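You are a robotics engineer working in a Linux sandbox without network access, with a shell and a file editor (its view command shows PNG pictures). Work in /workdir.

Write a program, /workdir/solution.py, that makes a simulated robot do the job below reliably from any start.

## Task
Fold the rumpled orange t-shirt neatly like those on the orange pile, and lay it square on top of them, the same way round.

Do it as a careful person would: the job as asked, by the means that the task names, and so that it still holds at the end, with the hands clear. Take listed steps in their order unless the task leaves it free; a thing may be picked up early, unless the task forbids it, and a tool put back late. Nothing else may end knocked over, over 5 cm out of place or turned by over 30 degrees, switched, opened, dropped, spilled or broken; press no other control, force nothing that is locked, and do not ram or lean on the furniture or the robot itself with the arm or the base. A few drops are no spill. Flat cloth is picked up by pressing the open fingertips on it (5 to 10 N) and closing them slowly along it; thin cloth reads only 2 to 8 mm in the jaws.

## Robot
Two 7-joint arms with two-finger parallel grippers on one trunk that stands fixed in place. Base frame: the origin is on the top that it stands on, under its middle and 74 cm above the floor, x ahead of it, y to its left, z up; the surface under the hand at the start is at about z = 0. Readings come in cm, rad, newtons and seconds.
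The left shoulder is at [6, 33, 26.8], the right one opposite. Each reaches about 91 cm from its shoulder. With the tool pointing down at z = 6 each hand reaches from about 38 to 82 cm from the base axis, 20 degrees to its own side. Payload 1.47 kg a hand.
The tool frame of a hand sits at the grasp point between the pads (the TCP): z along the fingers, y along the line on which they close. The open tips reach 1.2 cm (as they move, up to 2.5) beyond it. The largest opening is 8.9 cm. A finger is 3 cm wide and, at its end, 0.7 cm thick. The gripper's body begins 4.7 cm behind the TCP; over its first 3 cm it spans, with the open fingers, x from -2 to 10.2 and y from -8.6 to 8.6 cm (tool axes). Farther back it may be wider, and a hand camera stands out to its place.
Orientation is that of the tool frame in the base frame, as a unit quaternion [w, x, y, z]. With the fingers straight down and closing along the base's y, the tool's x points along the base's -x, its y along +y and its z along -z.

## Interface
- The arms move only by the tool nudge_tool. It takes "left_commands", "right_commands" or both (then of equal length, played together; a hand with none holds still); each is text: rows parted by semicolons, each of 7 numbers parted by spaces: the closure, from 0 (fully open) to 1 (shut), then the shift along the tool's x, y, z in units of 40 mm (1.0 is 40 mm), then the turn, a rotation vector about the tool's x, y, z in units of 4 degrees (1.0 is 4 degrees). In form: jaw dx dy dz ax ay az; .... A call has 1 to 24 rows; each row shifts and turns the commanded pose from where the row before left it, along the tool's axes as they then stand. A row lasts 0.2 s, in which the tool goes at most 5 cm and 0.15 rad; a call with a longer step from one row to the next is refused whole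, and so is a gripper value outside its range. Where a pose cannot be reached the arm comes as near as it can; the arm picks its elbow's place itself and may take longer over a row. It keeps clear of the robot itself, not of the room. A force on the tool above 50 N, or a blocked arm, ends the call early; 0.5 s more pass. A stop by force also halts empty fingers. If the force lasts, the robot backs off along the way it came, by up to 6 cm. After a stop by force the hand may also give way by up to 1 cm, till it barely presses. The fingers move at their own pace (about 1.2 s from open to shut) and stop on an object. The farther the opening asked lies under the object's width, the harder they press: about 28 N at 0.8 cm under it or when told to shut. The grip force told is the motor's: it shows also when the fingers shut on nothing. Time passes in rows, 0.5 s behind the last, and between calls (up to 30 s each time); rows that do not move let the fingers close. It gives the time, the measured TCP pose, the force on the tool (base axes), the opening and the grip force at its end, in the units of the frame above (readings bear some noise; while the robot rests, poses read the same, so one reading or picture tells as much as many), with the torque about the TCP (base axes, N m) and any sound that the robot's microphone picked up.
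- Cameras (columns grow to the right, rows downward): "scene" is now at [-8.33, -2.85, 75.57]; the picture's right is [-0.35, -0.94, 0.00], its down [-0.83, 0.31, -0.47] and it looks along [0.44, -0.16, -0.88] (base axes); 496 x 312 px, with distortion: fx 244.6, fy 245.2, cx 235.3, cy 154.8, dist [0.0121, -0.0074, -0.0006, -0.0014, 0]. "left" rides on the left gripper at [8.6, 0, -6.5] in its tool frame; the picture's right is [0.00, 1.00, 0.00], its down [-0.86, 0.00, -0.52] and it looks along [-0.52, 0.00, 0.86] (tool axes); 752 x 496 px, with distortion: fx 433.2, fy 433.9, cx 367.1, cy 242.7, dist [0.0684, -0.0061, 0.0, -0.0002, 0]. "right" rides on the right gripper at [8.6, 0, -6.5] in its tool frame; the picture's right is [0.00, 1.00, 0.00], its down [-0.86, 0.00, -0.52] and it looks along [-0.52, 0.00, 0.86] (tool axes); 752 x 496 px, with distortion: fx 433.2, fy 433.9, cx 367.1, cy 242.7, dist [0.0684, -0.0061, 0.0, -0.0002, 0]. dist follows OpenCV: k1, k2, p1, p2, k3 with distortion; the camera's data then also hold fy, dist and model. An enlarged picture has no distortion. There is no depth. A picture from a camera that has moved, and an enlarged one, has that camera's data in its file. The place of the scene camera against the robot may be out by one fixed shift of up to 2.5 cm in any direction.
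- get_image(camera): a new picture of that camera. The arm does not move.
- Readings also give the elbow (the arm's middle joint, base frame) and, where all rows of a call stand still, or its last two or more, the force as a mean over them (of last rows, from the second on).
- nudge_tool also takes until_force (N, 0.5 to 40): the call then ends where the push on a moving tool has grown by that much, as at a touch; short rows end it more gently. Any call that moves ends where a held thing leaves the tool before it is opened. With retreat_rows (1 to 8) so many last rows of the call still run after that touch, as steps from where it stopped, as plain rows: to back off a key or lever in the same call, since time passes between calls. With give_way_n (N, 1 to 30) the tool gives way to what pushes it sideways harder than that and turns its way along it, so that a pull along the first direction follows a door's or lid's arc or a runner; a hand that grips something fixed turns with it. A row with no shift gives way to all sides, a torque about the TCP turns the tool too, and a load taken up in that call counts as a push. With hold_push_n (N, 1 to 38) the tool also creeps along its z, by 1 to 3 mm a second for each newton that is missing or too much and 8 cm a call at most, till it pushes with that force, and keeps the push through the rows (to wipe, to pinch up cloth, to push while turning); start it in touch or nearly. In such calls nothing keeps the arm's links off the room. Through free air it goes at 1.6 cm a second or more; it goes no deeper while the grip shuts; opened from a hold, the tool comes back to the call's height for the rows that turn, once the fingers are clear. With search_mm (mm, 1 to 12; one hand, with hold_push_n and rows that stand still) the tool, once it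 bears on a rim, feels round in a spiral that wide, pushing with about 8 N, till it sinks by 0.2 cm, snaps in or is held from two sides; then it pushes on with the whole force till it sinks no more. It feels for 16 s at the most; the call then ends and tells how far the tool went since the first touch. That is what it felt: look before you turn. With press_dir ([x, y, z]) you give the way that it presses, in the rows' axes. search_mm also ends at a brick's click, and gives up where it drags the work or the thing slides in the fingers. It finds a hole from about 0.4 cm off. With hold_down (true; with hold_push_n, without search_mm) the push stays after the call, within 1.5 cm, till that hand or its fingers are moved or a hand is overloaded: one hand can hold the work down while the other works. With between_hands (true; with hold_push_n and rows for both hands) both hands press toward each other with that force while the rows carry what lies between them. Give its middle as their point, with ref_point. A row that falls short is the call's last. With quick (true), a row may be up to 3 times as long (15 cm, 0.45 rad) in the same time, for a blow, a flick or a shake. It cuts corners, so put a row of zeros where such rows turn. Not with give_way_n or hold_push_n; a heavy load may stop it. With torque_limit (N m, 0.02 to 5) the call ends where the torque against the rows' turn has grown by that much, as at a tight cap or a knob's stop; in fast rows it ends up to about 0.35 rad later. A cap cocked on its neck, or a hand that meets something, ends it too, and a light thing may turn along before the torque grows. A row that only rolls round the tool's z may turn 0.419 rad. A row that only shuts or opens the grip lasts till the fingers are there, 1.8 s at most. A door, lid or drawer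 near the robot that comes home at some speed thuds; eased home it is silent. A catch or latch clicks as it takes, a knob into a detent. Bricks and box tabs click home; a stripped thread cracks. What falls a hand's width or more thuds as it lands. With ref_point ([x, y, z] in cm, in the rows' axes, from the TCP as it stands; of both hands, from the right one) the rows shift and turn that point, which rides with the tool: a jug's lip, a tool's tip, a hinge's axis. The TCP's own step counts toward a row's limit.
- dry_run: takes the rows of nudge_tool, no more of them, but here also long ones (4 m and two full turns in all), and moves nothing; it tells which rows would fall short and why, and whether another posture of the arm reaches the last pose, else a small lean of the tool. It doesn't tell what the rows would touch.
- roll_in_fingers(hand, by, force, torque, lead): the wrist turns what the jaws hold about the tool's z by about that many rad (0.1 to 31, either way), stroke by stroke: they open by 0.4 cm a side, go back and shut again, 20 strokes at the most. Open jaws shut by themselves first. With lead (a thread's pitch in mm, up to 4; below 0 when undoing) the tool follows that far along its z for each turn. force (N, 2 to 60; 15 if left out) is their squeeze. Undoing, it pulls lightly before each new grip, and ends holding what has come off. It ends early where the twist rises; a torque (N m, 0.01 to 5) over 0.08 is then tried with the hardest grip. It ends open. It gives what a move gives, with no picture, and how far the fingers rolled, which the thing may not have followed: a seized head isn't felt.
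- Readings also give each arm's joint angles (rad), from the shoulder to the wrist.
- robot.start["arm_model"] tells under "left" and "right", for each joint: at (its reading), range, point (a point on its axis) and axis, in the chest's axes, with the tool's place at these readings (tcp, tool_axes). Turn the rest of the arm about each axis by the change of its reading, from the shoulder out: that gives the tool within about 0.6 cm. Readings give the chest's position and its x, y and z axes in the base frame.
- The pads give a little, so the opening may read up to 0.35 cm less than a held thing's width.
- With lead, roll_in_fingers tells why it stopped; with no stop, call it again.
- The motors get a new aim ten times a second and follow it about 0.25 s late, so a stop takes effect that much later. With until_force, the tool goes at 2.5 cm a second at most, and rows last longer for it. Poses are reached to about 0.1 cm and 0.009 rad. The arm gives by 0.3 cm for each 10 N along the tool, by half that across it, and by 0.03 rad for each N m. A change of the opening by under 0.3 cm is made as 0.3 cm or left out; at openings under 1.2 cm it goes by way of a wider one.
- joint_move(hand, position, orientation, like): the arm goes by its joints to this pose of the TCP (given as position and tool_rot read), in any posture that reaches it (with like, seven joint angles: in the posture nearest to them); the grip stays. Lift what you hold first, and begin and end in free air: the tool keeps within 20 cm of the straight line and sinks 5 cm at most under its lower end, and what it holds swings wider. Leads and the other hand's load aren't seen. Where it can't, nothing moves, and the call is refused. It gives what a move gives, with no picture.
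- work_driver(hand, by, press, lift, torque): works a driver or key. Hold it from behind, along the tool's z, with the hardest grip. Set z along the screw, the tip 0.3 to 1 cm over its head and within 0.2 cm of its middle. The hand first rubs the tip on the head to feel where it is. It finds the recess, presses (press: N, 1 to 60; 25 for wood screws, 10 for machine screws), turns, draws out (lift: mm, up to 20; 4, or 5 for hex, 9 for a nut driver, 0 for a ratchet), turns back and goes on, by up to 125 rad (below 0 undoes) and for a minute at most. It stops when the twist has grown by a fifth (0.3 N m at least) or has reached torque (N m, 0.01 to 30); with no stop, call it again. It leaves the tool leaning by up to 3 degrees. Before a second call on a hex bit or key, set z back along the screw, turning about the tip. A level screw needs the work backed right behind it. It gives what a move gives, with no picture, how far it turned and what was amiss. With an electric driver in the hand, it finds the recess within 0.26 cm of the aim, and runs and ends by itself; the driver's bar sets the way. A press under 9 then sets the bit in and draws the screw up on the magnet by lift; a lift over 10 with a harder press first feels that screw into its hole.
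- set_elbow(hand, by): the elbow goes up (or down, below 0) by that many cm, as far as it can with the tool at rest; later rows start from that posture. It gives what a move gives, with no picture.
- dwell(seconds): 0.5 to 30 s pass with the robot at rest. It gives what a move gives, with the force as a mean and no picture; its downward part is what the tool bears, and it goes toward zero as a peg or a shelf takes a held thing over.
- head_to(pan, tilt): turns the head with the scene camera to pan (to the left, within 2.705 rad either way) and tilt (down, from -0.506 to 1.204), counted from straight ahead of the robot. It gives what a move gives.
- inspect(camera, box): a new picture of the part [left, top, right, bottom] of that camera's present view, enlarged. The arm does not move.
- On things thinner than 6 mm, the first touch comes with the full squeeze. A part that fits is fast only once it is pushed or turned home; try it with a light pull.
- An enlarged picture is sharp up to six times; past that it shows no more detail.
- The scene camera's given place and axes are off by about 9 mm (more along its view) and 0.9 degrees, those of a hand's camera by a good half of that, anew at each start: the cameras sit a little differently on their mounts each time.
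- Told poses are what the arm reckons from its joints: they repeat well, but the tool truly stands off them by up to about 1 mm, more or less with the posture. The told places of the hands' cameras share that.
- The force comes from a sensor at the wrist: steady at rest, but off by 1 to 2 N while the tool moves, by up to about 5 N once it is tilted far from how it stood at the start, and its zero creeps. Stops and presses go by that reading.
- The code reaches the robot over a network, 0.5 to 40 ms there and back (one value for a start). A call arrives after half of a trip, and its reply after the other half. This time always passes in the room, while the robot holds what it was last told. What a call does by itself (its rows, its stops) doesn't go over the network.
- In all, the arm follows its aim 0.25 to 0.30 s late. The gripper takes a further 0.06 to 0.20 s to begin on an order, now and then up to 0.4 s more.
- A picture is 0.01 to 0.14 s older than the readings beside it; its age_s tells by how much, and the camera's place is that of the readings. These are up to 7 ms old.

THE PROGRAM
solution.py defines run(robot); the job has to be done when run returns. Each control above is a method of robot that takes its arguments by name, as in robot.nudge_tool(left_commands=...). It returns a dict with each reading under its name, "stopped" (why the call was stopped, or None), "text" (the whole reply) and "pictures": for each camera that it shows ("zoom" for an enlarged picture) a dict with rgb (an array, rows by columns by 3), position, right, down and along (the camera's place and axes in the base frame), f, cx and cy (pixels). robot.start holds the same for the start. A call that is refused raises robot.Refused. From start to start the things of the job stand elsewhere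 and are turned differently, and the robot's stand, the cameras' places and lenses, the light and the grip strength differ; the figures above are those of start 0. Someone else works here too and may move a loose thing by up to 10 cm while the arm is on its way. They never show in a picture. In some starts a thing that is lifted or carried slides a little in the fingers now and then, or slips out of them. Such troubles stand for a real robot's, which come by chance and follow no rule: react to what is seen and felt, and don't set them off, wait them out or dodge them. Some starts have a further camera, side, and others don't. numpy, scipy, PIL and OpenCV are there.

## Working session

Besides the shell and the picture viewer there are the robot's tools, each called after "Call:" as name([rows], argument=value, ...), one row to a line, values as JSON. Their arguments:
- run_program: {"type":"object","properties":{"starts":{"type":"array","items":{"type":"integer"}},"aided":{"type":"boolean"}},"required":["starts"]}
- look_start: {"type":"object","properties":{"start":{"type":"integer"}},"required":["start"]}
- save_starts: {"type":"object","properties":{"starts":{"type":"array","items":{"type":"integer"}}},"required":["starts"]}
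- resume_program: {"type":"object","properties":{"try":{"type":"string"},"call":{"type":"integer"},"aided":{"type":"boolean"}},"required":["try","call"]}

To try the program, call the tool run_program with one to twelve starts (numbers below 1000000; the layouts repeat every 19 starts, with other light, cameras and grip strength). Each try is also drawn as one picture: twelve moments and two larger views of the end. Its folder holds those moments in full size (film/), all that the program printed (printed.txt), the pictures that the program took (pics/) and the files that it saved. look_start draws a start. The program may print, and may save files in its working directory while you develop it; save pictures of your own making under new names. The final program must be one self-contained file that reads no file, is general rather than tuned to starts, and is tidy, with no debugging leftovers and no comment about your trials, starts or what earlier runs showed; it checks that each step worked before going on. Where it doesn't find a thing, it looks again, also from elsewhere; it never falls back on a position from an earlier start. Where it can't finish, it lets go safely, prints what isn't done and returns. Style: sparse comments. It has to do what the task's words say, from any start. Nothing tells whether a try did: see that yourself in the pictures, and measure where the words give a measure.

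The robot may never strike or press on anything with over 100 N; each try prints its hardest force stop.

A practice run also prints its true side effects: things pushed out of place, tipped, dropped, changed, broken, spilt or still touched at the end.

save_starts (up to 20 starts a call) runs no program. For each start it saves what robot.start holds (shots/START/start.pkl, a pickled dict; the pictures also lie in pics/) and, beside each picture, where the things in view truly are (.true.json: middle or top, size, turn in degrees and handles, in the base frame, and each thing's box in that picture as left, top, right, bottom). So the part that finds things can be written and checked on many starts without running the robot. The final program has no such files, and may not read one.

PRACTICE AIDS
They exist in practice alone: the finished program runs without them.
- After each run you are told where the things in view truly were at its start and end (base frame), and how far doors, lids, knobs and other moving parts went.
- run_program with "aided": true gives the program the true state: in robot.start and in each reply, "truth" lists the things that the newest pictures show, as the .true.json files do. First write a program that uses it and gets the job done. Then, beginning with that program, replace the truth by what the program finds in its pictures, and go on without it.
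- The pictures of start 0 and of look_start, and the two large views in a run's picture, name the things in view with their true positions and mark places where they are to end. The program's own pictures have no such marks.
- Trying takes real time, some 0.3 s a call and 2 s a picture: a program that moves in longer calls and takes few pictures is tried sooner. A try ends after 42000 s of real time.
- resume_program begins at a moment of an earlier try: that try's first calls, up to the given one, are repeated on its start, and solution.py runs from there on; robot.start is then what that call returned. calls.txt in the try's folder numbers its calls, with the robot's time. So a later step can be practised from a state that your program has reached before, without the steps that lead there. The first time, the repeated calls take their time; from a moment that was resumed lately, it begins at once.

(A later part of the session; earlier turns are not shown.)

```bash
cd /workdir; for s in 9 14 17; do echo "=== $s"; grep -E "NOTE|->|TIME|REFUSED|Trace" runs/012_start$s/log.txt | cut -c1-190; done; cat ov.py
```

```text
=== 9
survey ->  t=18 hem [[27.1, -10.4, 0.1], [32.5, -14.5, 0.1]] sleeves [[35.8, -17.0, 0.5], [20.1, -6.1, 0.1]] neck [33.4, -21.1, 0.1] open 0.24 top 7.3
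NOTE seen [] corner
take_corner ->  t=32 hem [[27.1, -10.4, 0.1], [32.5, -14.5, 0.1]] sleeves [[35.8, -17.0, 0.6], [19.7, -5.6, 0.0]] neck [33.3, -21.0, 0.2] open 0.24 top 7.0
lay_out ->  t=54 hem [[38.6, -15.2, 1.1], [20.3, 9.2, 1.1]] sleeves [[36.0, 3.7, 0.9], [23.5, -28.2, 13.4]] neck [33.3, -22.4, 0.3] open 0.37 top 15.3
lay_by_lowest ->  t=54 hem [[38.6, -15.2, 1.1], [20.3, 9.2, 1.1]] sleeves [[36.0, 3.7, 0.9], [23.5, -28.2, 13.4]] neck [33.3, -22.4, 0.3] open 0.37 top 15.3
NOTE seen [] corner
take_corner ->  t=74 hem [[35.7, -14.8, 1.2], [20.3, 9.2, 1.1]] sleeves [[36.0, 3.8, 0.8], [24.6, -27.7, 2.9]] neck [33.2, -22.2, 0.3] open 0.39 top 3.9
lay_out ->  t=98 hem [[23.2, -33.9, 14.8], [22.2, -19.7, 0.2]] sleeves [[23.5, 11.4, 2.0], [44.6, -25.0, 1.0]] neck [36.5, -0.3, 0.2] open 0.5 top 15.5
lay_by_lowest ->  t=98 hem [[23.2, -33.9, 14.8], [22.2, -19.7, 0.2]] sleeves [[23.5, 11.4, 2.0], [44.6, -25.0, 1.0]] neck [36.5, -0.3, 0.2] open 0.5 top 15.5
NOTE seen [1] [16.1  2.2] side
lay_by_side ->  t=117 hem [[19.2, -25.9, 8.1], [33.5, -33.7, 0.3]] sleeves [[55.0, -4.0, 0.1], [11.6, 4.9, 10.4]] neck [31.0, 7.3, 0.2] open 0.75 top 11.1
fold_near_side ->  t=122 hem [[24.3, -28.8, 2.1], [34.2, -33.3, 0.2]] sleeves [[55.0, -4.0, 0.1], [34.7, 3.9, 1.1]] neck [31.2, 7.4, 0.2] open 0.62 top 4.1
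NOTE near fold [ 20.2 -26.3] 62.99 0.18 [ -2.1 -13.1] [36. 38.] 12.68
fold_far_side -> FAIL t=124 hem [[24.3, -28.8, 2.1], [34.2, -33.3, 0.2]] sleeves [[55.0, -4.0, 0.1], [34.7, 3.9, 1.1]] neck [31.2, 7.4, 0.2] open 0.62 top 4.0
NOTE SETBACK the first side is not folded square
NOTE seen [1] [-17.7 -14.3] side
lay_by_side ->  t=140 hem [[45.2, -27.9, 0.9], [19.1, -27.6, 7.7]] sleeves [[11.8, 5.6, 11.0], [53.0, 6.4, 0.3]] neck [27.5, 13.6, 0.2] open 0.9 top 12.1
fold_near_side ->  t=145 hem [[45.5, -28.2, 0.9], [26.1, -27.9, 0.7]] sleeves [[36.3, 5.4, 1.4], [54.2, 5.9, 0.3]] neck [28.9, 13.8, 0.2] open 0.74 top 2.4
NOTE near fold [ 29.8 -28.2] 89.58 0.08 [-9.3 -8.7] [42.6 43.5] 0.0
fold_far_side -> FAIL t=156 hem [[43.9, -28.2, 1.3], [26.3, -27.2, 0.7]] sleeves [[38.7, 5.1, 1.4], [52.2, 5.9, 1.2]] neck [31.7, 14.1, 0.2] open 0.71 top 2.4
NOTE SETBACK stopped in row 2 (right hand): the arm was blocked (forearm on something outside); the commanded pose is now the measured one
lay_by_lowest -> FAIL t=163 hem [[31.5, -30.0, 26.0], [40.8, -20.3, 1.9]] sleeves [[45.8, -5.6, 0.7], [38.7, -10.1, 2.0]] neck [31.1, -3.1, 0.2] open 0.27 top 26.8
fold_near_side -> FAIL t=163 hem [[31.5, -30.0, 26.0], [40.8, -20.3, 1.9]] sleeves [[45.8, -5.6, 0.7], [38.7, -10.1, 2.0]] neck [31.1, -3.1, 0.2] open 0.27 top 26.8
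NOTE SETBACK stopped in row 11 (right hand): the arm was blocked (forearm on something outside); the commanded pose is now the measured one
lay_by_lowest -> FAIL t=170 hem [[31.4, -30.1, 26.2], [39.1, -18.5, 1.4]] sleeves [[49.5, -3.0, 0.3], [34.3, -9.2, 2.9]] neck [27.8, -8.0, 0.2] open 0.3 top 26.9
fold_near_side -> FAIL t=170 hem [[31.4, -30.1, 26.2], [39.1, -18.5, 1.4]] sleeves [[49.5, -3.0, 0.3], [34.3, -9.2, 2.9]] neck [27.8, -8.0, 0.2] open 0.3 top 26.9
NOTE SETBACK stopped in row 11 (right hand): the arm was blocked (forearm on something outside); the commanded pose is now the measured one
lay_by_lowest -> FAIL t=175 hem [[31.0, -31.1, 24.9], [39.5, -19.7, 1.5]] sleeves [[50.6, -5.0, 0.1], [34.6, -9.8, 3.4]] neck [28.7, -9.4, 0.2] open 0.29 top 25.7
fold_near_side -> FAIL t=175 hem [[31.0, -31.1, 24.9], [39.5, -19.7, 1.5]] sleeves [[50.6, -5.0, 0.1], [34.6, -9.8, 3.4]] neck [28.7, -9.4, 0.2] open 0.29 top 25.7
NOTE SETBACK stopped in row 12 (right hand): the arm was blocked (forearm on something outside); the commanded pose is now the measured one
lay_by_lowest -> FAIL t=181 hem [[30.8, -31.1, 24.7], [40.3, -19.9, 1.4]] sleeves [[50.5, -4.7, 0.1], [32.7, -9.7, 3.1]] neck [29.1, -10.4, 0.2] open 0.29 top 25.5
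fold_near_side -> FAIL t=181 hem [[30.8, -31.1, 24.7], [40.3, -19.9, 1.4]] sleeves [[50.5, -4.7, 0.1], [32.7, -9.7, 3.1]] neck [29.1, -10.4, 0.2] open 0.29 top 25.5
NOTE SETBACK stopped in row 12 (right hand): the arm was blocked (forearm on something outside); the commanded pose is now the measured one
lay_by_lowest -> FAIL t=187 hem [[30.5, -31.9, 24.5], [40.5, -20.6, 1.4]] sleeves [[50.6, -5.3, 0.1], [30.9, -10.6, 2.7]] neck [29.3, -10.9, 0.2] open 0.3 top 25.3
fold_near_side -> FAIL t=187 hem [[30.5, -31.9, 24.5], [40.5, -20.6, 1.4]] sleeves [[50.6, -5.3, 0.1], [30.9, -10.6, 2.7]] neck [29.3, -10.9, 0.2] open 0.3 top 25.3
NOTE SETBACK stopped in row 12 (right hand): the arm was blocked (forearm on something outside); the commanded pose is now the measured one
lay_by_lowest -> FAIL t=192 hem [[30.2, -32.3, 23.7], [40.9, -20.3, 1.2]] sleeves [[51.3, -5.0, 0.2], [30.9, -10.6, 2.8]] neck [29.9, -10.2, 0.2] open 0.31 top 24.5
fold_near_side -> FAIL t=192 hem [[30.2, -32.3, 23.7], [40.9, -20.3, 1.2]] sleeves [[51.3, -5.0, 0.2], [30.9, -10.6, 2.8]] neck [29.9, -10.2, 0.2] open 0.31 top 24.5
NOTE SETBACK stopped in row 12 (right hand): the arm was blocked (upper arm on something outside); the commanded pose is now the measured one
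lay_by_lowest -> FAIL t=198 hem [[30.8, -31.7, 24.2], [41.2, -20.2, 1.1]] sleeves [[51.6, -5.5, 0.2], [29.4, -11.7, 2.6]] neck [29.9, -10.1, 0.2] open 0.31 top 25.0
fold_near_side -> FAIL t=198 hem [[30.8, -31.7, 24.2], [41.2, -20.2, 1.1]] sleeves [[51.6, -5.5, 0.2], [29.4, -11.7, 2.6]] neck [29.9, -10.1, 0.2] open 0.31 top 25.0
NOTE SETBACK stopped in row 12 (right hand): the arm was blocked (upper arm on something outside); the commanded pose is now the measured one
lay_by_lowest -> FAIL t=204 hem [[30.4, -32.3, 24.0], [41.2, -20.6, 1.0]] sleeves [[51.6, -5.9, 0.2], [28.2, -13.7, 2.0]] neck [30.0, -10.8, 0.2] open 0.31 top 24.8
fold_near_side -> FAIL t=204 hem [[30.4, -32.3, 24.0], [41.2, -20.6, 1.0]] sleeves [[51.6, -5.9, 0.2], [28.2, -13.7, 2.0]] neck [30.0, -10.8, 0.2] open 0.31 top 24.8
NOTE SETBACK stopped in row 12 (right hand): the arm was blocked (upper arm on something outside); the commanded pose is now the measured one
lay_by_lowest -> FAIL t=211 hem [[30.7, -31.5, 24.4], [40.9, -20.0, 1.1]] sleeves [[51.8, -6.3, 0.3], [28.3, -12.4, 2.1]] neck [30.0, -10.3, 0.2] open 0.3 top 25.2
fold_near_side -> FAIL t=211 hem [[30.7, -31.5, 24.4], [40.9, -20.0, 1.1]] sleeves [[51.8, -6.3, 0.3], [28.3, -12.4, 2.1]] neck [30.0, -10.3, 0.2] open 0.3 top 25.2
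NOTE SETBACK stopped in row 12 (right hand): the arm was blocked (upper arm on something outside); the commanded pose is now the measured one
lay_by_lowest -> FAIL t=216 hem [[30.6, -31.9, 24.0], [40.4, -20.1, 1.0]] sleeves [[51.7, -6.4, 0.3], [28.4, -13.1, 2.2]] neck [29.8, -10.0, 0.2] open 0.31 top 24.8
fold_near_side -> FAIL t=216 hem [[30.6, -31.9, 24.0], [40.4, -20.1, 1.0]] sleeves [[51.7, -6.4, 0.3], [28.4, -13.1, 2.2]] neck [29.8, -10.0, 0.2] open 0.31 top 24.8
NOTE SETBACK stopped in row 12 (right hand): the arm was blocked (upper arm on something outside); the commanded pose is now the measured one
lay_by_lowest -> FAIL t=222 hem [[30.7, -31.4, 24.3], [40.3, -20.0, 1.0]] sleeves [[51.8, -6.3, 0.3], [28.3, -13.1, 2.2]] neck [29.9, -9.9, 0.2] open 0.3 top 25.2
fold_near_side -> FAIL t=222 hem [[30.7, -31.4, 24.3], [40.3, -20.0, 1.0]] sleeves [[51.8, -6.3, 0.3], [28.3, -13.1, 2.2]] neck [29.9, -9.9, 0.2] open 0.3 top 25.2
NOTE SETBACK stopped in row 12 (right hand): the arm was blocked (upper arm on something outside); the commanded pose is now the measured one
lay_by_lowest -> FAIL t=229 hem [[30.6, -31.9, 24.2], [40.4, -19.5, 1.4]] sleeves [[51.6, -7.2, 0.3], [28.5, -13.4, 2.0]] neck [30.8, -11.4, 0.2] open 0.29 top 25.1
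fold_near_side -> FAIL t=229 hem [[30.6, -31.9, 24.2], [40.4, -19.5, 1.4]] sleeves [[51.6, -7.2, 0.3], [28.5, -13.4, 2.0]] neck [30.8, -11.4, 0.2] open 0.29 top 25.1
NOTE SETBACK stopped in row 12 (right hand): the arm was blocked (forearm on something outside); the commanded pose is now the measured one
lay_by_lowest -> FAIL t=235 hem [[30.6, -31.6, 23.9], [40.3, -19.9, 1.5]] sleeves [[51.2, -7.3, 0.2], [28.8, -13.8, 2.4]] neck [30.1, -11.2, 0.2] open 0.29 top 24.8
fold_near_side -> FAIL t=235 hem [[30.6, -31.6, 23.9], [40.3, -19.9, 1.5]] sleeves [[51.2, -7.3, 0.2], [28.8, -13.8, 2.4]] neck [30.1, -11.2, 0.2] open 0.29 top 24.8
NOTE SETBACK stopped in row 12 (right hand): the arm was blocked (upper arm on something outside); the commanded pose is now the measured one
lay_by_lowest -> FAIL t=241 hem [[30.9, -31.0, 24.3], [40.5, -19.5, 1.7]] sleeves [[51.8, -6.9, 0.4], [29.4, -13.3, 2.4]] neck [30.7, -10.7, 0.2] open 0.29 top 25.1
fold_near_side -> FAIL t=241 hem [[30.9, -31.0, 24.3], [40.5, -19.5, 1.7]] sleeves [[51.8, -6.9, 0.4], [29.4, -13.3, 2.4]] neck [30.7, -10.7, 0.2] open 0.29 top 25.1
NOTE SETBACK stopped in row 12 (right hand): the arm was blocked (upper arm on something outside); the commanded pose is now the measured one
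lay_by_lowest -> FAIL t=248 hem [[30.7, -32.2, 23.9], [40.6, -19.6, 1.5]] sleeves [[52.0, -6.8, 0.2], [30.5, -13.6, 2.9]] neck [30.9, -10.2, 0.2] open 0.29 top 24.7
fold_near_side -> FAIL t=248 hem [[30.7, -32.2, 23.9], [40.6, -19.6, 1.5]] sleeves [[52.0, -6.8, 0.2], [30.5, -13.6, 2.9]] neck [30.9, -10.2, 0.2] open 0.29 top 24.7
NOTE SETBACK stopped in row 12 (right hand): the arm was blocked (upper arm on something outside); the commanded pose is now the measured one
lay_by_lowest -> FAIL t=254 hem [[30.4, -32.3, 24.0], [40.2, -19.7, 1.6]] sleeves [[51.8, -6.8, 0.3], [30.2, -13.9, 2.9]] neck [30.6, -10.7, 0.2] open 0.29 top 24.9
fold_near_side -> FAIL t=254 hem [[30.4, -32.3, 24.0], [40.2, -19.7, 1.6]] sleeves [[51.8, -6.8, 0.3], [30.2, -13.9, 2.9]] neck [30.6, -10.7, 0.2] open 0.29 top 24.9
NOTE SETBACK stopped in row 12 (right hand): the arm was blocked (upper arm on something outside); the commanded pose is now the measured one
lay_by_lowest -> FAIL t=260 hem [[31.3, -31.5, 24.4], [40.3, -19.5, 1.2]] sleeves [[52.2, -7.0, 0.3], [30.4, -12.9, 2.9]] neck [31.1, -9.8, 0.2] open 0.29 top 25.3
fold_near_side -> FAIL t=260 hem [[31.3, -31.5, 24.4], [40.3, -19.5, 1.2]] sleeves [[52.2, -7.0, 0.3], [30.4, -12.9, 2.9]] neck [31.1, -9.8, 0.2] open 0.29 top 25.3
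NOTE SETBACK stopped in row 12 (right hand): the arm was blocked (upper arm on something outside); the commanded pose is now the measured one
lay_by_lowest -> FAIL t=266 hem [[30.7, -31.8, 23.2], [40.6, -19.3, 2.1]] sleeves [[51.7, -8.1, 0.2], [29.8, -13.7, 2.4]] neck [31.2, -11.2, 0.2] open 0.28 top 24.0
fold_near_side -> FAIL t=266 hem [[30.7, -31.8, 23.2], [40.6, -19.3, 2.1]] sleeves [[51.7, -8.1, 0.2], [29.8, -13.7, 2.4]] neck [31.2, -11.2, 0.2] open 0.28 top 24.0
NOTE SETBACK stopped in row 12 (right hand): the arm was blocked (upper arm on something outside); the commanded pose is now the measured one
lay_by_lowest -> FAIL t=272 hem [[30.6, -31.7, 23.8], [39.8, -20.0, 2.0]] sleeves [[50.9, -9.3, 0.3], [29.0, -14.4, 2.4]] neck [30.4, -11.8, 0.2] open 0.27 top 24.7
fold_near_side -> FAIL t=272 hem [[30.6, -31.7, 23.8], [39.8, -20.0, 2.0]] sleeves [[50.9, -9.3, 0.3], [29.0, -14.4, 2.4]] neck [30.4, -11.8, 0.2] open 0.27 top 24.7
NOTE SETBACK stopped in row 12 (right hand): the arm was blocked (upper arm on something outside); the commanded pose is now the measured one
lay_by_lowest -> FAIL t=278 hem [[30.9, -30.9, 23.9], [40.2, -19.3, 1.5]] sleeves [[51.5, -8.7, 0.3], [29.5, -13.1, 2.5]] neck [30.9, -10.3, 0.2] open 0.28 top 24.7
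fold_near_side -> FAIL t=278 hem [[30.9, -30.9, 23.9], [40.2, -19.3, 1.5]] sleeves [[51.5, -8.7, 0.3], [29.5, -13.1, 2.5]] neck [30.9, -10.3, 0.2] open 0.28 top 24.7
NOTE SETBACK stopped in row 12 (right hand): the arm was blocked (upper arm on something outside); the commanded pose is now the measured one
lay_by_lowest -> FAIL t=285 hem [[31.4, -30.6, 24.4], [40.5, -19.2, 1.8]] sleeves [[51.2, -9.4, 0.2], [29.6, -13.4, 2.5]] neck [31.1, -10.4, 0.2] open 0.27 top 25.3
fold_near_side -> FAIL t=285 hem [[31.4, -30.6, 24.4], [40.5, -19.2, 1.8]] sleeves [[51.2, -9.4, 0.2], [29.6, -13.4, 2.5]] neck [31.1, -10.4, 0.2] open 0.27 top 25.3
NOTE SETBACK stopped in row 12 (right hand): the arm was blocked (upper arm on something outside); the commanded pose is now the measured one
lay_by_lowest -> FAIL t=291 hem [[30.8, -32.3, 23.8], [40.9, -19.6, 1.5]] sleeves [[50.7, -9.8, 0.2], [29.7, -13.7, 2.3]] neck [31.5, -10.4, 0.2] open 0.28 top 24.6
fold_near_side -> FAIL t=291 hem [[30.8, -32.3, 23.8], [40.9, -19.6, 1.5]] sleeves [[50.7, -9.8, 0.2], [29.7, -13.7, 2.3]] neck [31.5, -10.4, 0.2] open 0.28 top 24.6
NOTE SETBACK stopped in row 12 (right hand): the arm was blocked (upper arm on something outside); the commanded pose is now the measured one
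lay_by_lowest -> FAIL t=297 hem [[30.9, -31.8, 23.7], [40.7, -20.0, 1.6]] sleeves [[50.7, -10.3, 0.2], [29.7, -14.0, 2.3]] neck [31.6, -10.5, 0.2] open 0.27 top 24.6
fold_near_side -> FAIL t=297 hem [[30.9, -31.8, 23.7], [40.7, -20.0, 1.6]] sleeves [[50.7, -10.3, 0.2], [29.7, -14.0, 2.3]] neck [31.6, -10.5, 0.2] open 0.27 top 24.6
NOTE SETBACK stopped in row 12 (right hand): the arm was blocked (upper arm on something outside); the commanded pose is now the measured one
lay_by_lowest -> FAIL t=303 hem [[30.7, -32.1, 23.6], [41.2, -19.3, 0.3]] sleeves [[50.2, -8.7, 0.1], [29.9, -13.8, 2.4]] neck [31.1, -8.8, 0.2] open 0.29 top 24.5
fold_near_side -> FAIL t=303 hem [[30.7, -32.1, 23.6], [41.2, -19.3, 0.3]] sleeves [[50.2, -8.7, 0.1], [29.9, -13.8, 2.4]] neck [31.1, -8.8, 0.2] open 0.29 top 24.5
NOTE SETBACK stopped in row 12 (right hand): the arm was blocked (upper arm on something outside); the commanded pose is now the measured one
let_go ->  t=310 hem [[35.2, -40.7, 0.5], [41.5, -19.1, 0.2]] sleeves [[50.2, -8.7, 0.1], [29.9, -13.9, 2.4]] neck [31.1, -8.8, 0.2] open 0.35 top 5.3
=== 14
survey ->  t=17 hem [[17.0, -12.3, 0.1], [20.5, -18.0, 0.1]] sleeves [[22.7, -21.5, 0.5], [12.0, -5.7, 0.1]] neck [19.0, -24.4, 0.1] open 0.24 top 7.3
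NOTE seen [] corner
take_corner ->  t=31 hem [[17.0, -12.3, 0.1], [20.6, -17.9, 0.1]] sleeves [[22.7, -21.5, 0.0], [12.0, -5.7, 0.1]] neck [19.2, -25.2, 0.7] open 0.23 top 7.1
lay_out ->  t=53 hem [[20.4, 6.0, 0.9], [26.2, -1.5, 0.4]] sleeves [[30.4, -32.9, 0.2], [26.3, -20.4, 1.0]] neck [20.9, -31.9, 15.8] open 0.3 top 18.0
lay_by_lowest ->  t=53 hem [[20.4, 6.0, 0.9], [26.2, -1.5, 0.4]] sleeves [[30.4, -32.9, 0.2], [26.3, -20.4, 1.0]] neck [20.9, -31.9, 15.8] open 0.3 top 18.0
NOTE seen [] corner
take_corner ->  t=67 hem [[20.4, 6.0, 1.0], [26.2, -1.5, 0.4]] sleeves [[28.0, -31.0, 0.2], [26.2, -20.2, 0.8]] neck [21.9, -32.6, 2.0] open 0.32 top 5.1
lay_out ->  t=89 hem [[27.4, 5.5, 1.8], [18.5, -3.8, 1.0]] sleeves [[23.5, -32.7, 15.9], [32.8, -14.1, 0.9]] neck [20.9, -33.2, 7.0] open 0.31 top 17.6
lay_by_lowest ->  t=89 hem [[27.4, 5.5, 1.8], [18.5, -3.8, 1.0]] sleeves [[23.5, -32.7, 15.9], [32.8, -14.1, 0.9]] neck [20.9, -33.2, 7.0] open 0.31 top 17.6
NOTE seen [] corner
take_corner ->  t=108 hem [[27.4, 5.5, 1.8], [18.5, -3.8, 1.1]] sleeves [[27.7, -36.3, 1.5], [30.1, -14.5, 1.0]] neck [20.4, -34.5, 0.2] open 0.36 top 5.9
lay_out ->  t=128 hem [[25.4, -8.5, 0.2], [22.6, 6.6, 1.9]] sleeves [[42.2, -4.5, 0.7], [22.7, -34.1, 17.3]] neck [31.4, -28.2, 0.2] open 0.47 top 17.7
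lay_by_lowest ->  t=128 hem [[25.4, -8.5, 0.2], [22.6, 6.6, 1.9]] sleeves [[42.2, -4.5, 0.7], [22.7, -34.1, 17.3]] neck [31.4, -28.2, 0.2] open 0.47 top 17.7
NOTE seen [] corner
take_corner ->  t=146 hem [[25.4, -8.5, 0.2], [22.6, 6.7, 1.9]] sleeves [[40.1, -5.9, 0.8], [23.9, -38.9, 0.7]] neck [31.3, -28.2, 0.2] open 0.5 top 3.9
lay_out ->  t=167 hem [[21.4, 7.8, 10.7], [29.7, -9.8, 0.2]] sleeves [[23.7, -34.3, 16.8], [25.0, 6.4, 6.7]] neck [25.8, -16.6, 0.9] open 0.27 top 17.9
lay_by_lowest ->  t=167 hem [[21.4, 7.8, 10.7], [29.7, -9.8, 0.2]] sleeves [[23.7, -34.3, 16.8], [25.0, 6.4, 6.7]] neck [25.8, -16.6, 0.9] open 0.27 top 17.9
NOTE seen [] corner
take_corner ->  t=186 hem [[19.0, 9.1, 1.7], [28.6, -11.2, 0.6]] sleeves [[23.2, -35.3, 2.1], [26.6, 5.3, 0.6]] neck [26.0, -17.8, 0.5] open 0.34 top 4.0
lay_out ->  t=209 hem [[23.5, -3.2, 2.0], [23.8, -23.6, 14.9]] sleeves [[36.3, -34.8, 0.1], [27.0, -12.7, 0.1]] neck [22.8, -27.6, 9.7] open 0.25 top 16.7
lay_by_lowest ->  t=209 hem [[23.5, -3.2, 2.0], [23.8, -23.6, 14.9]] sleeves [[36.3, -34.8, 0.1], [27.0, -12.7, 0.1]] neck [22.8, -27.6, 9.7] open 0.25 top 16.7
NOTE seen [] corner
take_corner ->  t=224 hem [[23.7, -3.2, 1.8], [24.6, -25.6, 3.5]] sleeves [[35.1, -33.3, 0.1], [27.3, -12.2, 0.1]] neck [20.1, -29.7, 4.2] open 0.28 top 5.9
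lay_out ->  t=247 hem [[22.7, 7.1, 1.4], [26.0, -10.3, 0.1]] sleeves [[23.1, -33.9, 15.8], [40.6, -2.4, 0.3]] neck [31.5, -26.9, 0.2] open 0.42 top 17.4
lay_by_lowest ->  t=247 hem [[22.7, 7.1, 1.4], [26.0, -10.3, 0.1]] sleeves [[23.1, -33.9, 15.8], [40.6, -2.4, 0.3]] neck [31.5, -26.9, 0.2] open 0.42 top 17.4
NOTE seen [] corner
take_corner ->  t=264 hem [[22.7, 7.2, 1.4], [26.0, -10.3, 0.1]] sleeves [[23.1, -37.3, 1.8], [38.6, -4.2, 0.6]] neck [31.6, -26.9, 0.2] open 0.45 top 4.1
lay_out ->  t=286 hem [[35.2, -11.6, 0.2], [25.9, 4.7, 0.2]] sleeves [[35.9, 3.4, 0.1], [24.1, -33.0, 16.5]] neck [35.2, -22.6, 0.2] open 0.47 top 18.0
lay_by_lowest ->  t=286 hem [[35.2, -11.6, 0.2], [25.9, 4.7, 0.2]] sleeves [[35.9, 3.4, 0.1], [24.1, -33.0, 16.5]] neck [35.2, -22.6, 0.2] open 0.47 top 18.0
NOTE seen [] corner
take_corner ->  t=306 hem [[35.2, -11.9, 0.2], [25.8, 4.7, 0.2]] sleeves [[36.0, 3.1, 0.1], [24.2, -34.2, 3.0]] neck [34.9, -22.0, 0.9] open 0.5 top 4.2
lay_out ->  t=328 hem [[23.3, 7.3, 1.6], [15.6, -1.5, 1.8]] sleeves [[27.4, -25.0, 0.6], [34.7, -20.2, 0.2]] neck [21.9, -30.9, 14.6] open 0.31 top 17.7
lay_by_lowest ->  t=328 hem [[23.3, 7.3, 1.6], [15.6, -1.5, 1.8]] sleeves [[27.4, -25.0, 0.6], [34.7, -20.2, 0.2]] neck [21.9, -30.9, 14.6] open 0.31 top 17.7
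NOTE seen [] corner
take_corner ->  t=349 hem [[23.5, 7.4, 1.1], [15.6, -1.3, 1.8]] sleeves [[27.3, -24.3, 0.6], [31.8, -20.3, 0.5]] neck [19.1, -34.4, 0.3] open 0.35 top 5.4
lay_out ->  t=372 hem [[28.3, -9.4, 0.9], [24.1, 7.8, 0.2]] sleeves [[36.8, 0.5, 0.4], [22.5, -34.0, 16.8]] neck [33.4, -25.2, 0.2] open 0.45 top 18.0
lay_by_lowest ->  t=372 hem [[28.3, -9.4, 0.9], [24.1, 7.8, 0.2]] sleeves [[36.8, 0.5, 0.4], [22.5, -34.0, 16.8]] neck [33.4, -25.2, 0.2] open 0.45 top 18.0
NOTE seen [] corner
take_corner ->  t=389 hem [[28.3, -9.4, 0.9], [24.1, 7.8, 0.2]] sleeves [[36.5, -0.4, 0.9], [24.6, -35.3, 3.4]] neck [33.1, -25.1, 0.7] open 0.46 top 4.2
lay_out ->  t=412 hem [[24.5, 3.5, 2.1], [20.8, -2.0, 2.4]] sleeves [[25.3, -34.7, 15.6], [37.9, -7.1, 0.3]] neck [24.4, -29.4, 1.2] open 0.35 top 18.3
lay_by_lowest ->  t=412 hem [[24.5, 3.5, 2.1], [20.8, -2.0, 2.4]] sleeves [[25.3, -34.7, 15.6], [37.9, -7.1, 0.3]] neck [24.4, -29.4, 1.2] open 0.35 top 18.3
NOTE seen [] corner
take_corner ->  t=430 hem [[24.5, 3.5, 2.1], [21.1, -2.4, 2.4]] sleeves [[26.0, -35.0, 0.9], [35.4, -8.2, 0.4]] neck [24.3, -29.1, 0.2] open 0.38 top 4.7
lay_out ->  t=452 hem [[45.8, -30.9, 0.2], [42.6, 1.4, 0.9]] sleeves [[22.5, 5.6, 1.5], [23.5, -33.6, 16.3]] neck [26.7, -15.1, 1.1] open 0.61 top 17.9
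lay_by_lowest ->  t=452 hem [[45.8, -30.9, 0.2], [42.6, 1.4, 0.9]] sleeves [[22.5, 5.6, 1.5], [23.5, -33.6, 16.3]] neck [26.7, -15.1, 1.1] open 0.61 top 17.9
NOTE seen [] corner
take_corner ->  t=466 hem [[45.9, -30.8, 0.2], [42.1, -0.5, 0.6]] sleeves [[22.4, 5.7, 1.4], [23.1, -36.8, 3.0]] neck [26.6, -15.0, 1.3] open 0.63 top 3.8
lay_out ->  t=487 hem [[39.0, -23.5, 1.2], [23.7, -32.7, 16.5]] sleeves [[25.8, -11.6, 2.0], [26.8, 5.0, 1.6]] neck [27.8, 1.5, 2.9] open 0.4 top 17.4
lay_by_lowest ->  t=487 hem [[39.0, -23.5, 1.2], [23.7, -32.7, 16.5]] sleeves [[25.8, -11.6, 2.0], [26.8, 5.0, 1.6]] neck [27.8, 1.5, 2.9] open 0.4 top 17.4
NOTE seen [] corner
take_corner ->  t=503 hem [[38.2, -24.2, 1.3], [24.4, -32.9, 1.9]] sleeves [[25.9, -11.6, 2.0], [26.7, 5.1, 1.6]] neck [27.8, 1.6, 2.9] open 0.42 top 4.5
lay_by_lowest -> FAIL t=506 hem [[39.6, -0.9, 54.8], [40.8, -1.4, 23.6]] sleeves [[42.7, -3.4, 4.0], [28.2, -2.2, 21.5]] neck [32.7, 2.2, 11.9] open 0.12 top 54.8
fold_near_side -> FAIL t=506 hem [[39.6, -0.9, 54.8], [40.8, -1.4, 23.6]] sleeves [[42.7, -3.4, 4.0], [28.2, -2.2, 21.5]] neck [32.7, 2.2, 11.9] open 0.12 top 54.8
TIME UP
=== 17
survey ->  t=17 hem [[32.6, -8.6, 0.1], [35.0, -14.9, 0.1]] sleeves [[36.5, -18.8, 0.5], [29.0, -1.2, 0.1]] neck [32.3, -20.9, 0.1] open 0.24 top 7.3
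NOTE seen [] corner
take_corner ->  t=30 hem [[32.6, -8.6, 0.1], [35.0, -14.9, 0.1]] sleeves [[36.5, -18.8, 0.6], [29.0, -0.5, 0.0]] neck [32.3, -20.8, 0.1] open 0.24 top 7.0
lay_out ->  t=54 hem [[39.8, -18.9, 0.9], [27.6, -6.2, 2.3]] sleeves [[23.6, 3.1, 1.7], [24.0, -30.3, 13.5]] neck [29.7, -20.8, 0.2] open 0.41 top 15.7
lay_by_lowest ->  t=54 hem [[39.8, -18.9, 0.9], [27.6, -6.2, 2.3]] sleeves [[23.6, 3.1, 1.7], [24.0, -30.3, 13.5]] neck [29.7, -20.8, 0.2] open 0.41 top 15.7
NOTE seen [] corner
take_corner ->  t=77 hem [[37.8, -18.3, 1.5], [27.7, -6.3, 2.3]] sleeves [[23.6, 3.2, 1.7], [24.7, -29.3, 3.2]] neck [29.8, -20.9, 0.2] open 0.44 top 5.2
lay_out ->  t=102 hem [[23.9, -37.2, 14.9], [30.7, -18.8, 0.6]] sleeves [[22.1, 2.4, 2.3], [43.4, -28.9, 1.1]] neck [35.0, -4.3, 0.2] open 0.51 top 14.9
lay_by_lowest ->  t=102 hem [[23.9, -37.2, 14.9], [30.7, -18.8, 0.6]] sleeves [[22.1, 2.4, 2.3], [43.4, -28.9, 1.1]] neck [35.0, -4.3, 0.2] open 0.51 top 14.9
NOTE seen [1] [15.4  3.8] side
lay_by_side ->  t=123 hem [[20.9, -38.2, 2.2], [40.2, -41.7, 0.2]] sleeves [[59.2, -10.9, 0.3], [11.6, -6.7, 1.8]] neck [34.6, -1.6, 0.2] open 0.83 top 3.5
fold_near_side ->  t=129 hem [[31.5, -39.4, 0.5], [40.2, -41.7, 0.2]] sleeves [[59.2, -10.9, 0.3], [39.4, -7.4, 0.9]] neck [34.5, -1.7, 0.2] open 0.64 top 4.1
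NOTE near fold [ 26.8 -35.9] 66.27 0.25 [ -3.3 -12.8] [36.2 37.8] 5.52
fold_far_side -> FAIL t=133 hem [[31.5, -39.4, 0.5], [40.2, -41.7, 0.2]] sleeves [[59.2, -10.9, 0.3], [39.4, -7.4, 0.9]] neck [34.5, -1.7, 0.2] open 0.64 top 4.1
NOTE SETBACK the first side is not folded square
NOTE seen [1] [-36.9  12.2] side
lay_by_side ->  t=149 hem [[49.0, -40.5, 1.1], [21.4, -38.5, 0.6]] sleeves [[11.4, -6.4, 2.5], [59.5, -6.7, 0.1]] neck [34.3, 1.7, 0.2] open 0.97 top 3.7
fold_near_side ->  t=154 hem [[49.1, -40.5, 1.1], [30.9, -38.9, 0.6]] sleeves [[40.2, -6.3, 1.2], [59.5, -6.7, 0.1]] neck [34.6, 1.8, 0.2] open 0.76 top 2.3
NOTE near fold [ 34. -40.] 87.44 0.11 [-8.7 -9.9] [42.4 42.9] 0.0
fold_far_side ->  t=169 hem [[40.4, -40.3, 2.2], [30.8, -38.9, 0.6]] sleeves [[40.1, -6.5, 1.2], [31.7, -7.3, 1.7]] neck [34.6, 1.9, 0.2] open 0.53 top 2.4
NOTE folded [ 35.3 -18.9] 90.0 [19.4 44.2] 0.93
fold_hem ->  t=189 hem [[39.0, 0.5, 4.4], [29.8, 2.1, 1.6]] sleeves [[40.4, -5.2, 1.0], [31.9, -6.6, 1.6]] neck [34.2, 2.6, 0.2] open 0.25 top 5.7
NOTE print [ 0.7 -0.6] -4.5 0.91
NOTE folded [35.4 -6.3] 94.76 [19.6 20.4] 0.9
stack ->  t=209 hem [[28.1, 6.7, 6.5], [27.5, 24.7, 6.3]] sleeves [[34.3, 12.8, 7.1], [34.1, 20.7, 6.8]] neck [26.8, 14.4, 7.2] open 0.28 top 9.8
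NOTE print [ 0.5 -0.5] 4.5 0.89
NOTE on pile [1.5 0.1] (array([21.8, 22.4]), np.float64(0.8339291662222419))
check_pile ->  t=212 hem [[28.1, 6.7, 6.5], [27.5, 24.7, 6.3]] sleeves [[34.3, 12.8, 7.1], [34.1, 20.7, 6.8]] neck [26.8, 14.4, 7.2] open 0.28 top 9.8
"""ov.py run_prefix cols scale start[:from[:to]] ... : ortho views of all non-survey pictures"""
import sys,glob,pickle,cv2,numpy as np,pk,lib
r,cols,k=sys.argv[1],int(sys.argv[2]),float(sys.argv[3]); ims=[]
for a in sys.argv[4:]:
    p=a.split(':'); lo=int(p[1]) if len(p)>1 else 23; hi=int(p[2]) if len(p)>2 else 9999
    for f in sorted(glob.glob(f'/workdir/runs/{r}_start{p[0]}/v*.pkl')):
        n=int(f.split('/v')[-1][:3])
        if 'survey' in f or not lo<=n<=hi or 'lowest' in f or ('lay_by_side' in f and len(p)<4): continue
        d=pickle.load(open(f,'rb')); j=d['job']; pic=lib.remounted(d['pic'],j['mount'][d['hand']])
        onpile=d['hand']=='left' and ('stack' in f or 'end' in f or 'check' in f)
        if 'end' in f and not onpile or ('stack' in f and onpile and len(p)<4): continue
        if onpile:
            o=j['pile'][0]; x0,x1,y0,y1=o[0]-20,o[0]+20,o[1]-24.4,o[1]+24.4; kk=k*54/40; z=7.5
        else: x0,x1,y0,y1=10,64,-48,18; kk=k; z=0.6
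        im=pk.ortho(pic,x0,x1,y0,y1,kk,z); px=lambda p:(int((y1-p[1])*kk),int((x1-p[0])*kk))
        for x in range(-20,80,10):
            for y in range(-70,60,10): cv2.drawMarker(im,px((x,y)),(255,255,255),cv2.MARKER_CROSS,4,1)
        t=next((t for t in d.get('truth') or [] if t['name']=='orange t-shirt'),None)
        if t:
            for q,c in zip(t['own_corners']+[t['neck']],[(255,0,0),(255,0,0),(0,255,0),(0,255,0),(255,255,0)]): cv2.circle(im,px(q),3,c,1)
        if onpile:
            F=lib.Frame(*j['pile']); cv2.polylines(im,[np.array([px(F(j['size']/2*s)) for s in [(1,1),(1,-1),(-1,-1),(-1,1)]])],True,(255,0,255),1)
        cv2.putText(im,f.split('start')[-1][:-4],(4,14),0,0.5,(0,255,255),1); ims.append(im)
pk.grid(ims,cols)
```

```bash
cd /workdir; python3 ov.py 012 6 4.2 7 17 9:23:110
```

```text
(no output)
```

View /workdir/tmp/m.png

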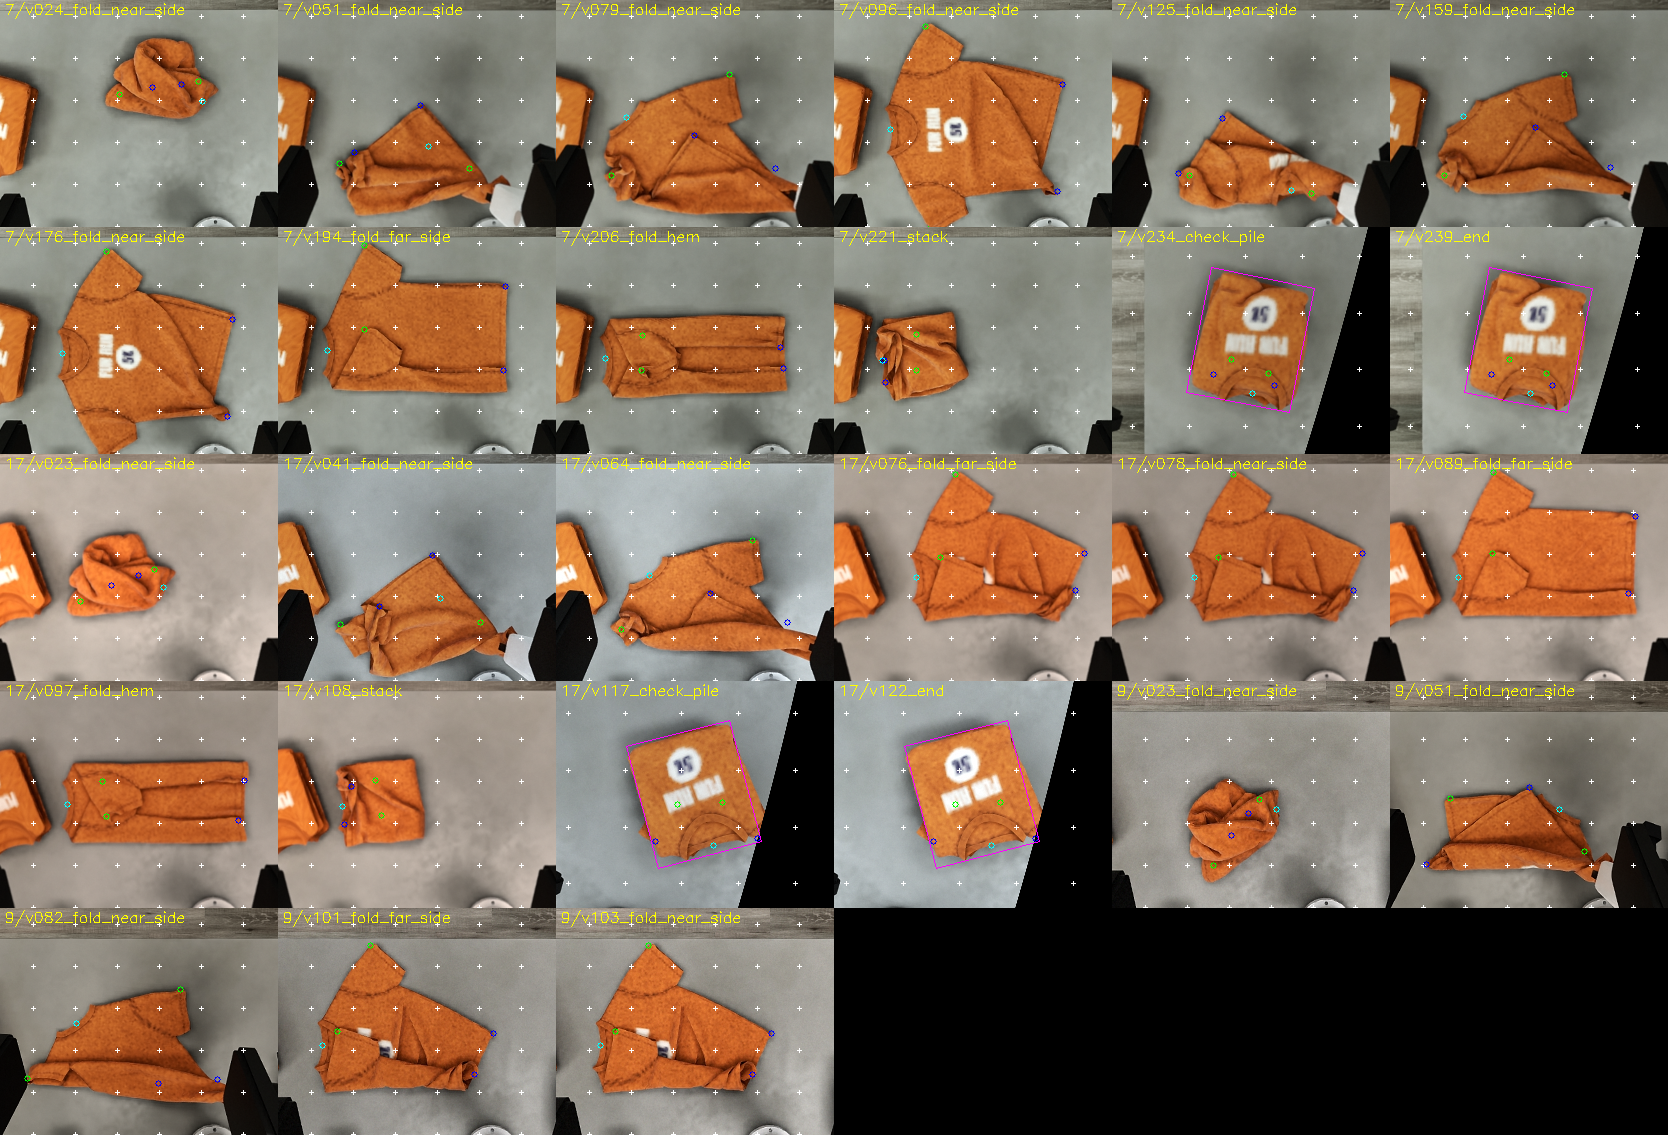

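```bash
cd /workdir; python3 ov.py 012 7 3.6 2 14 0:23:230
```

```text
(no output)
```

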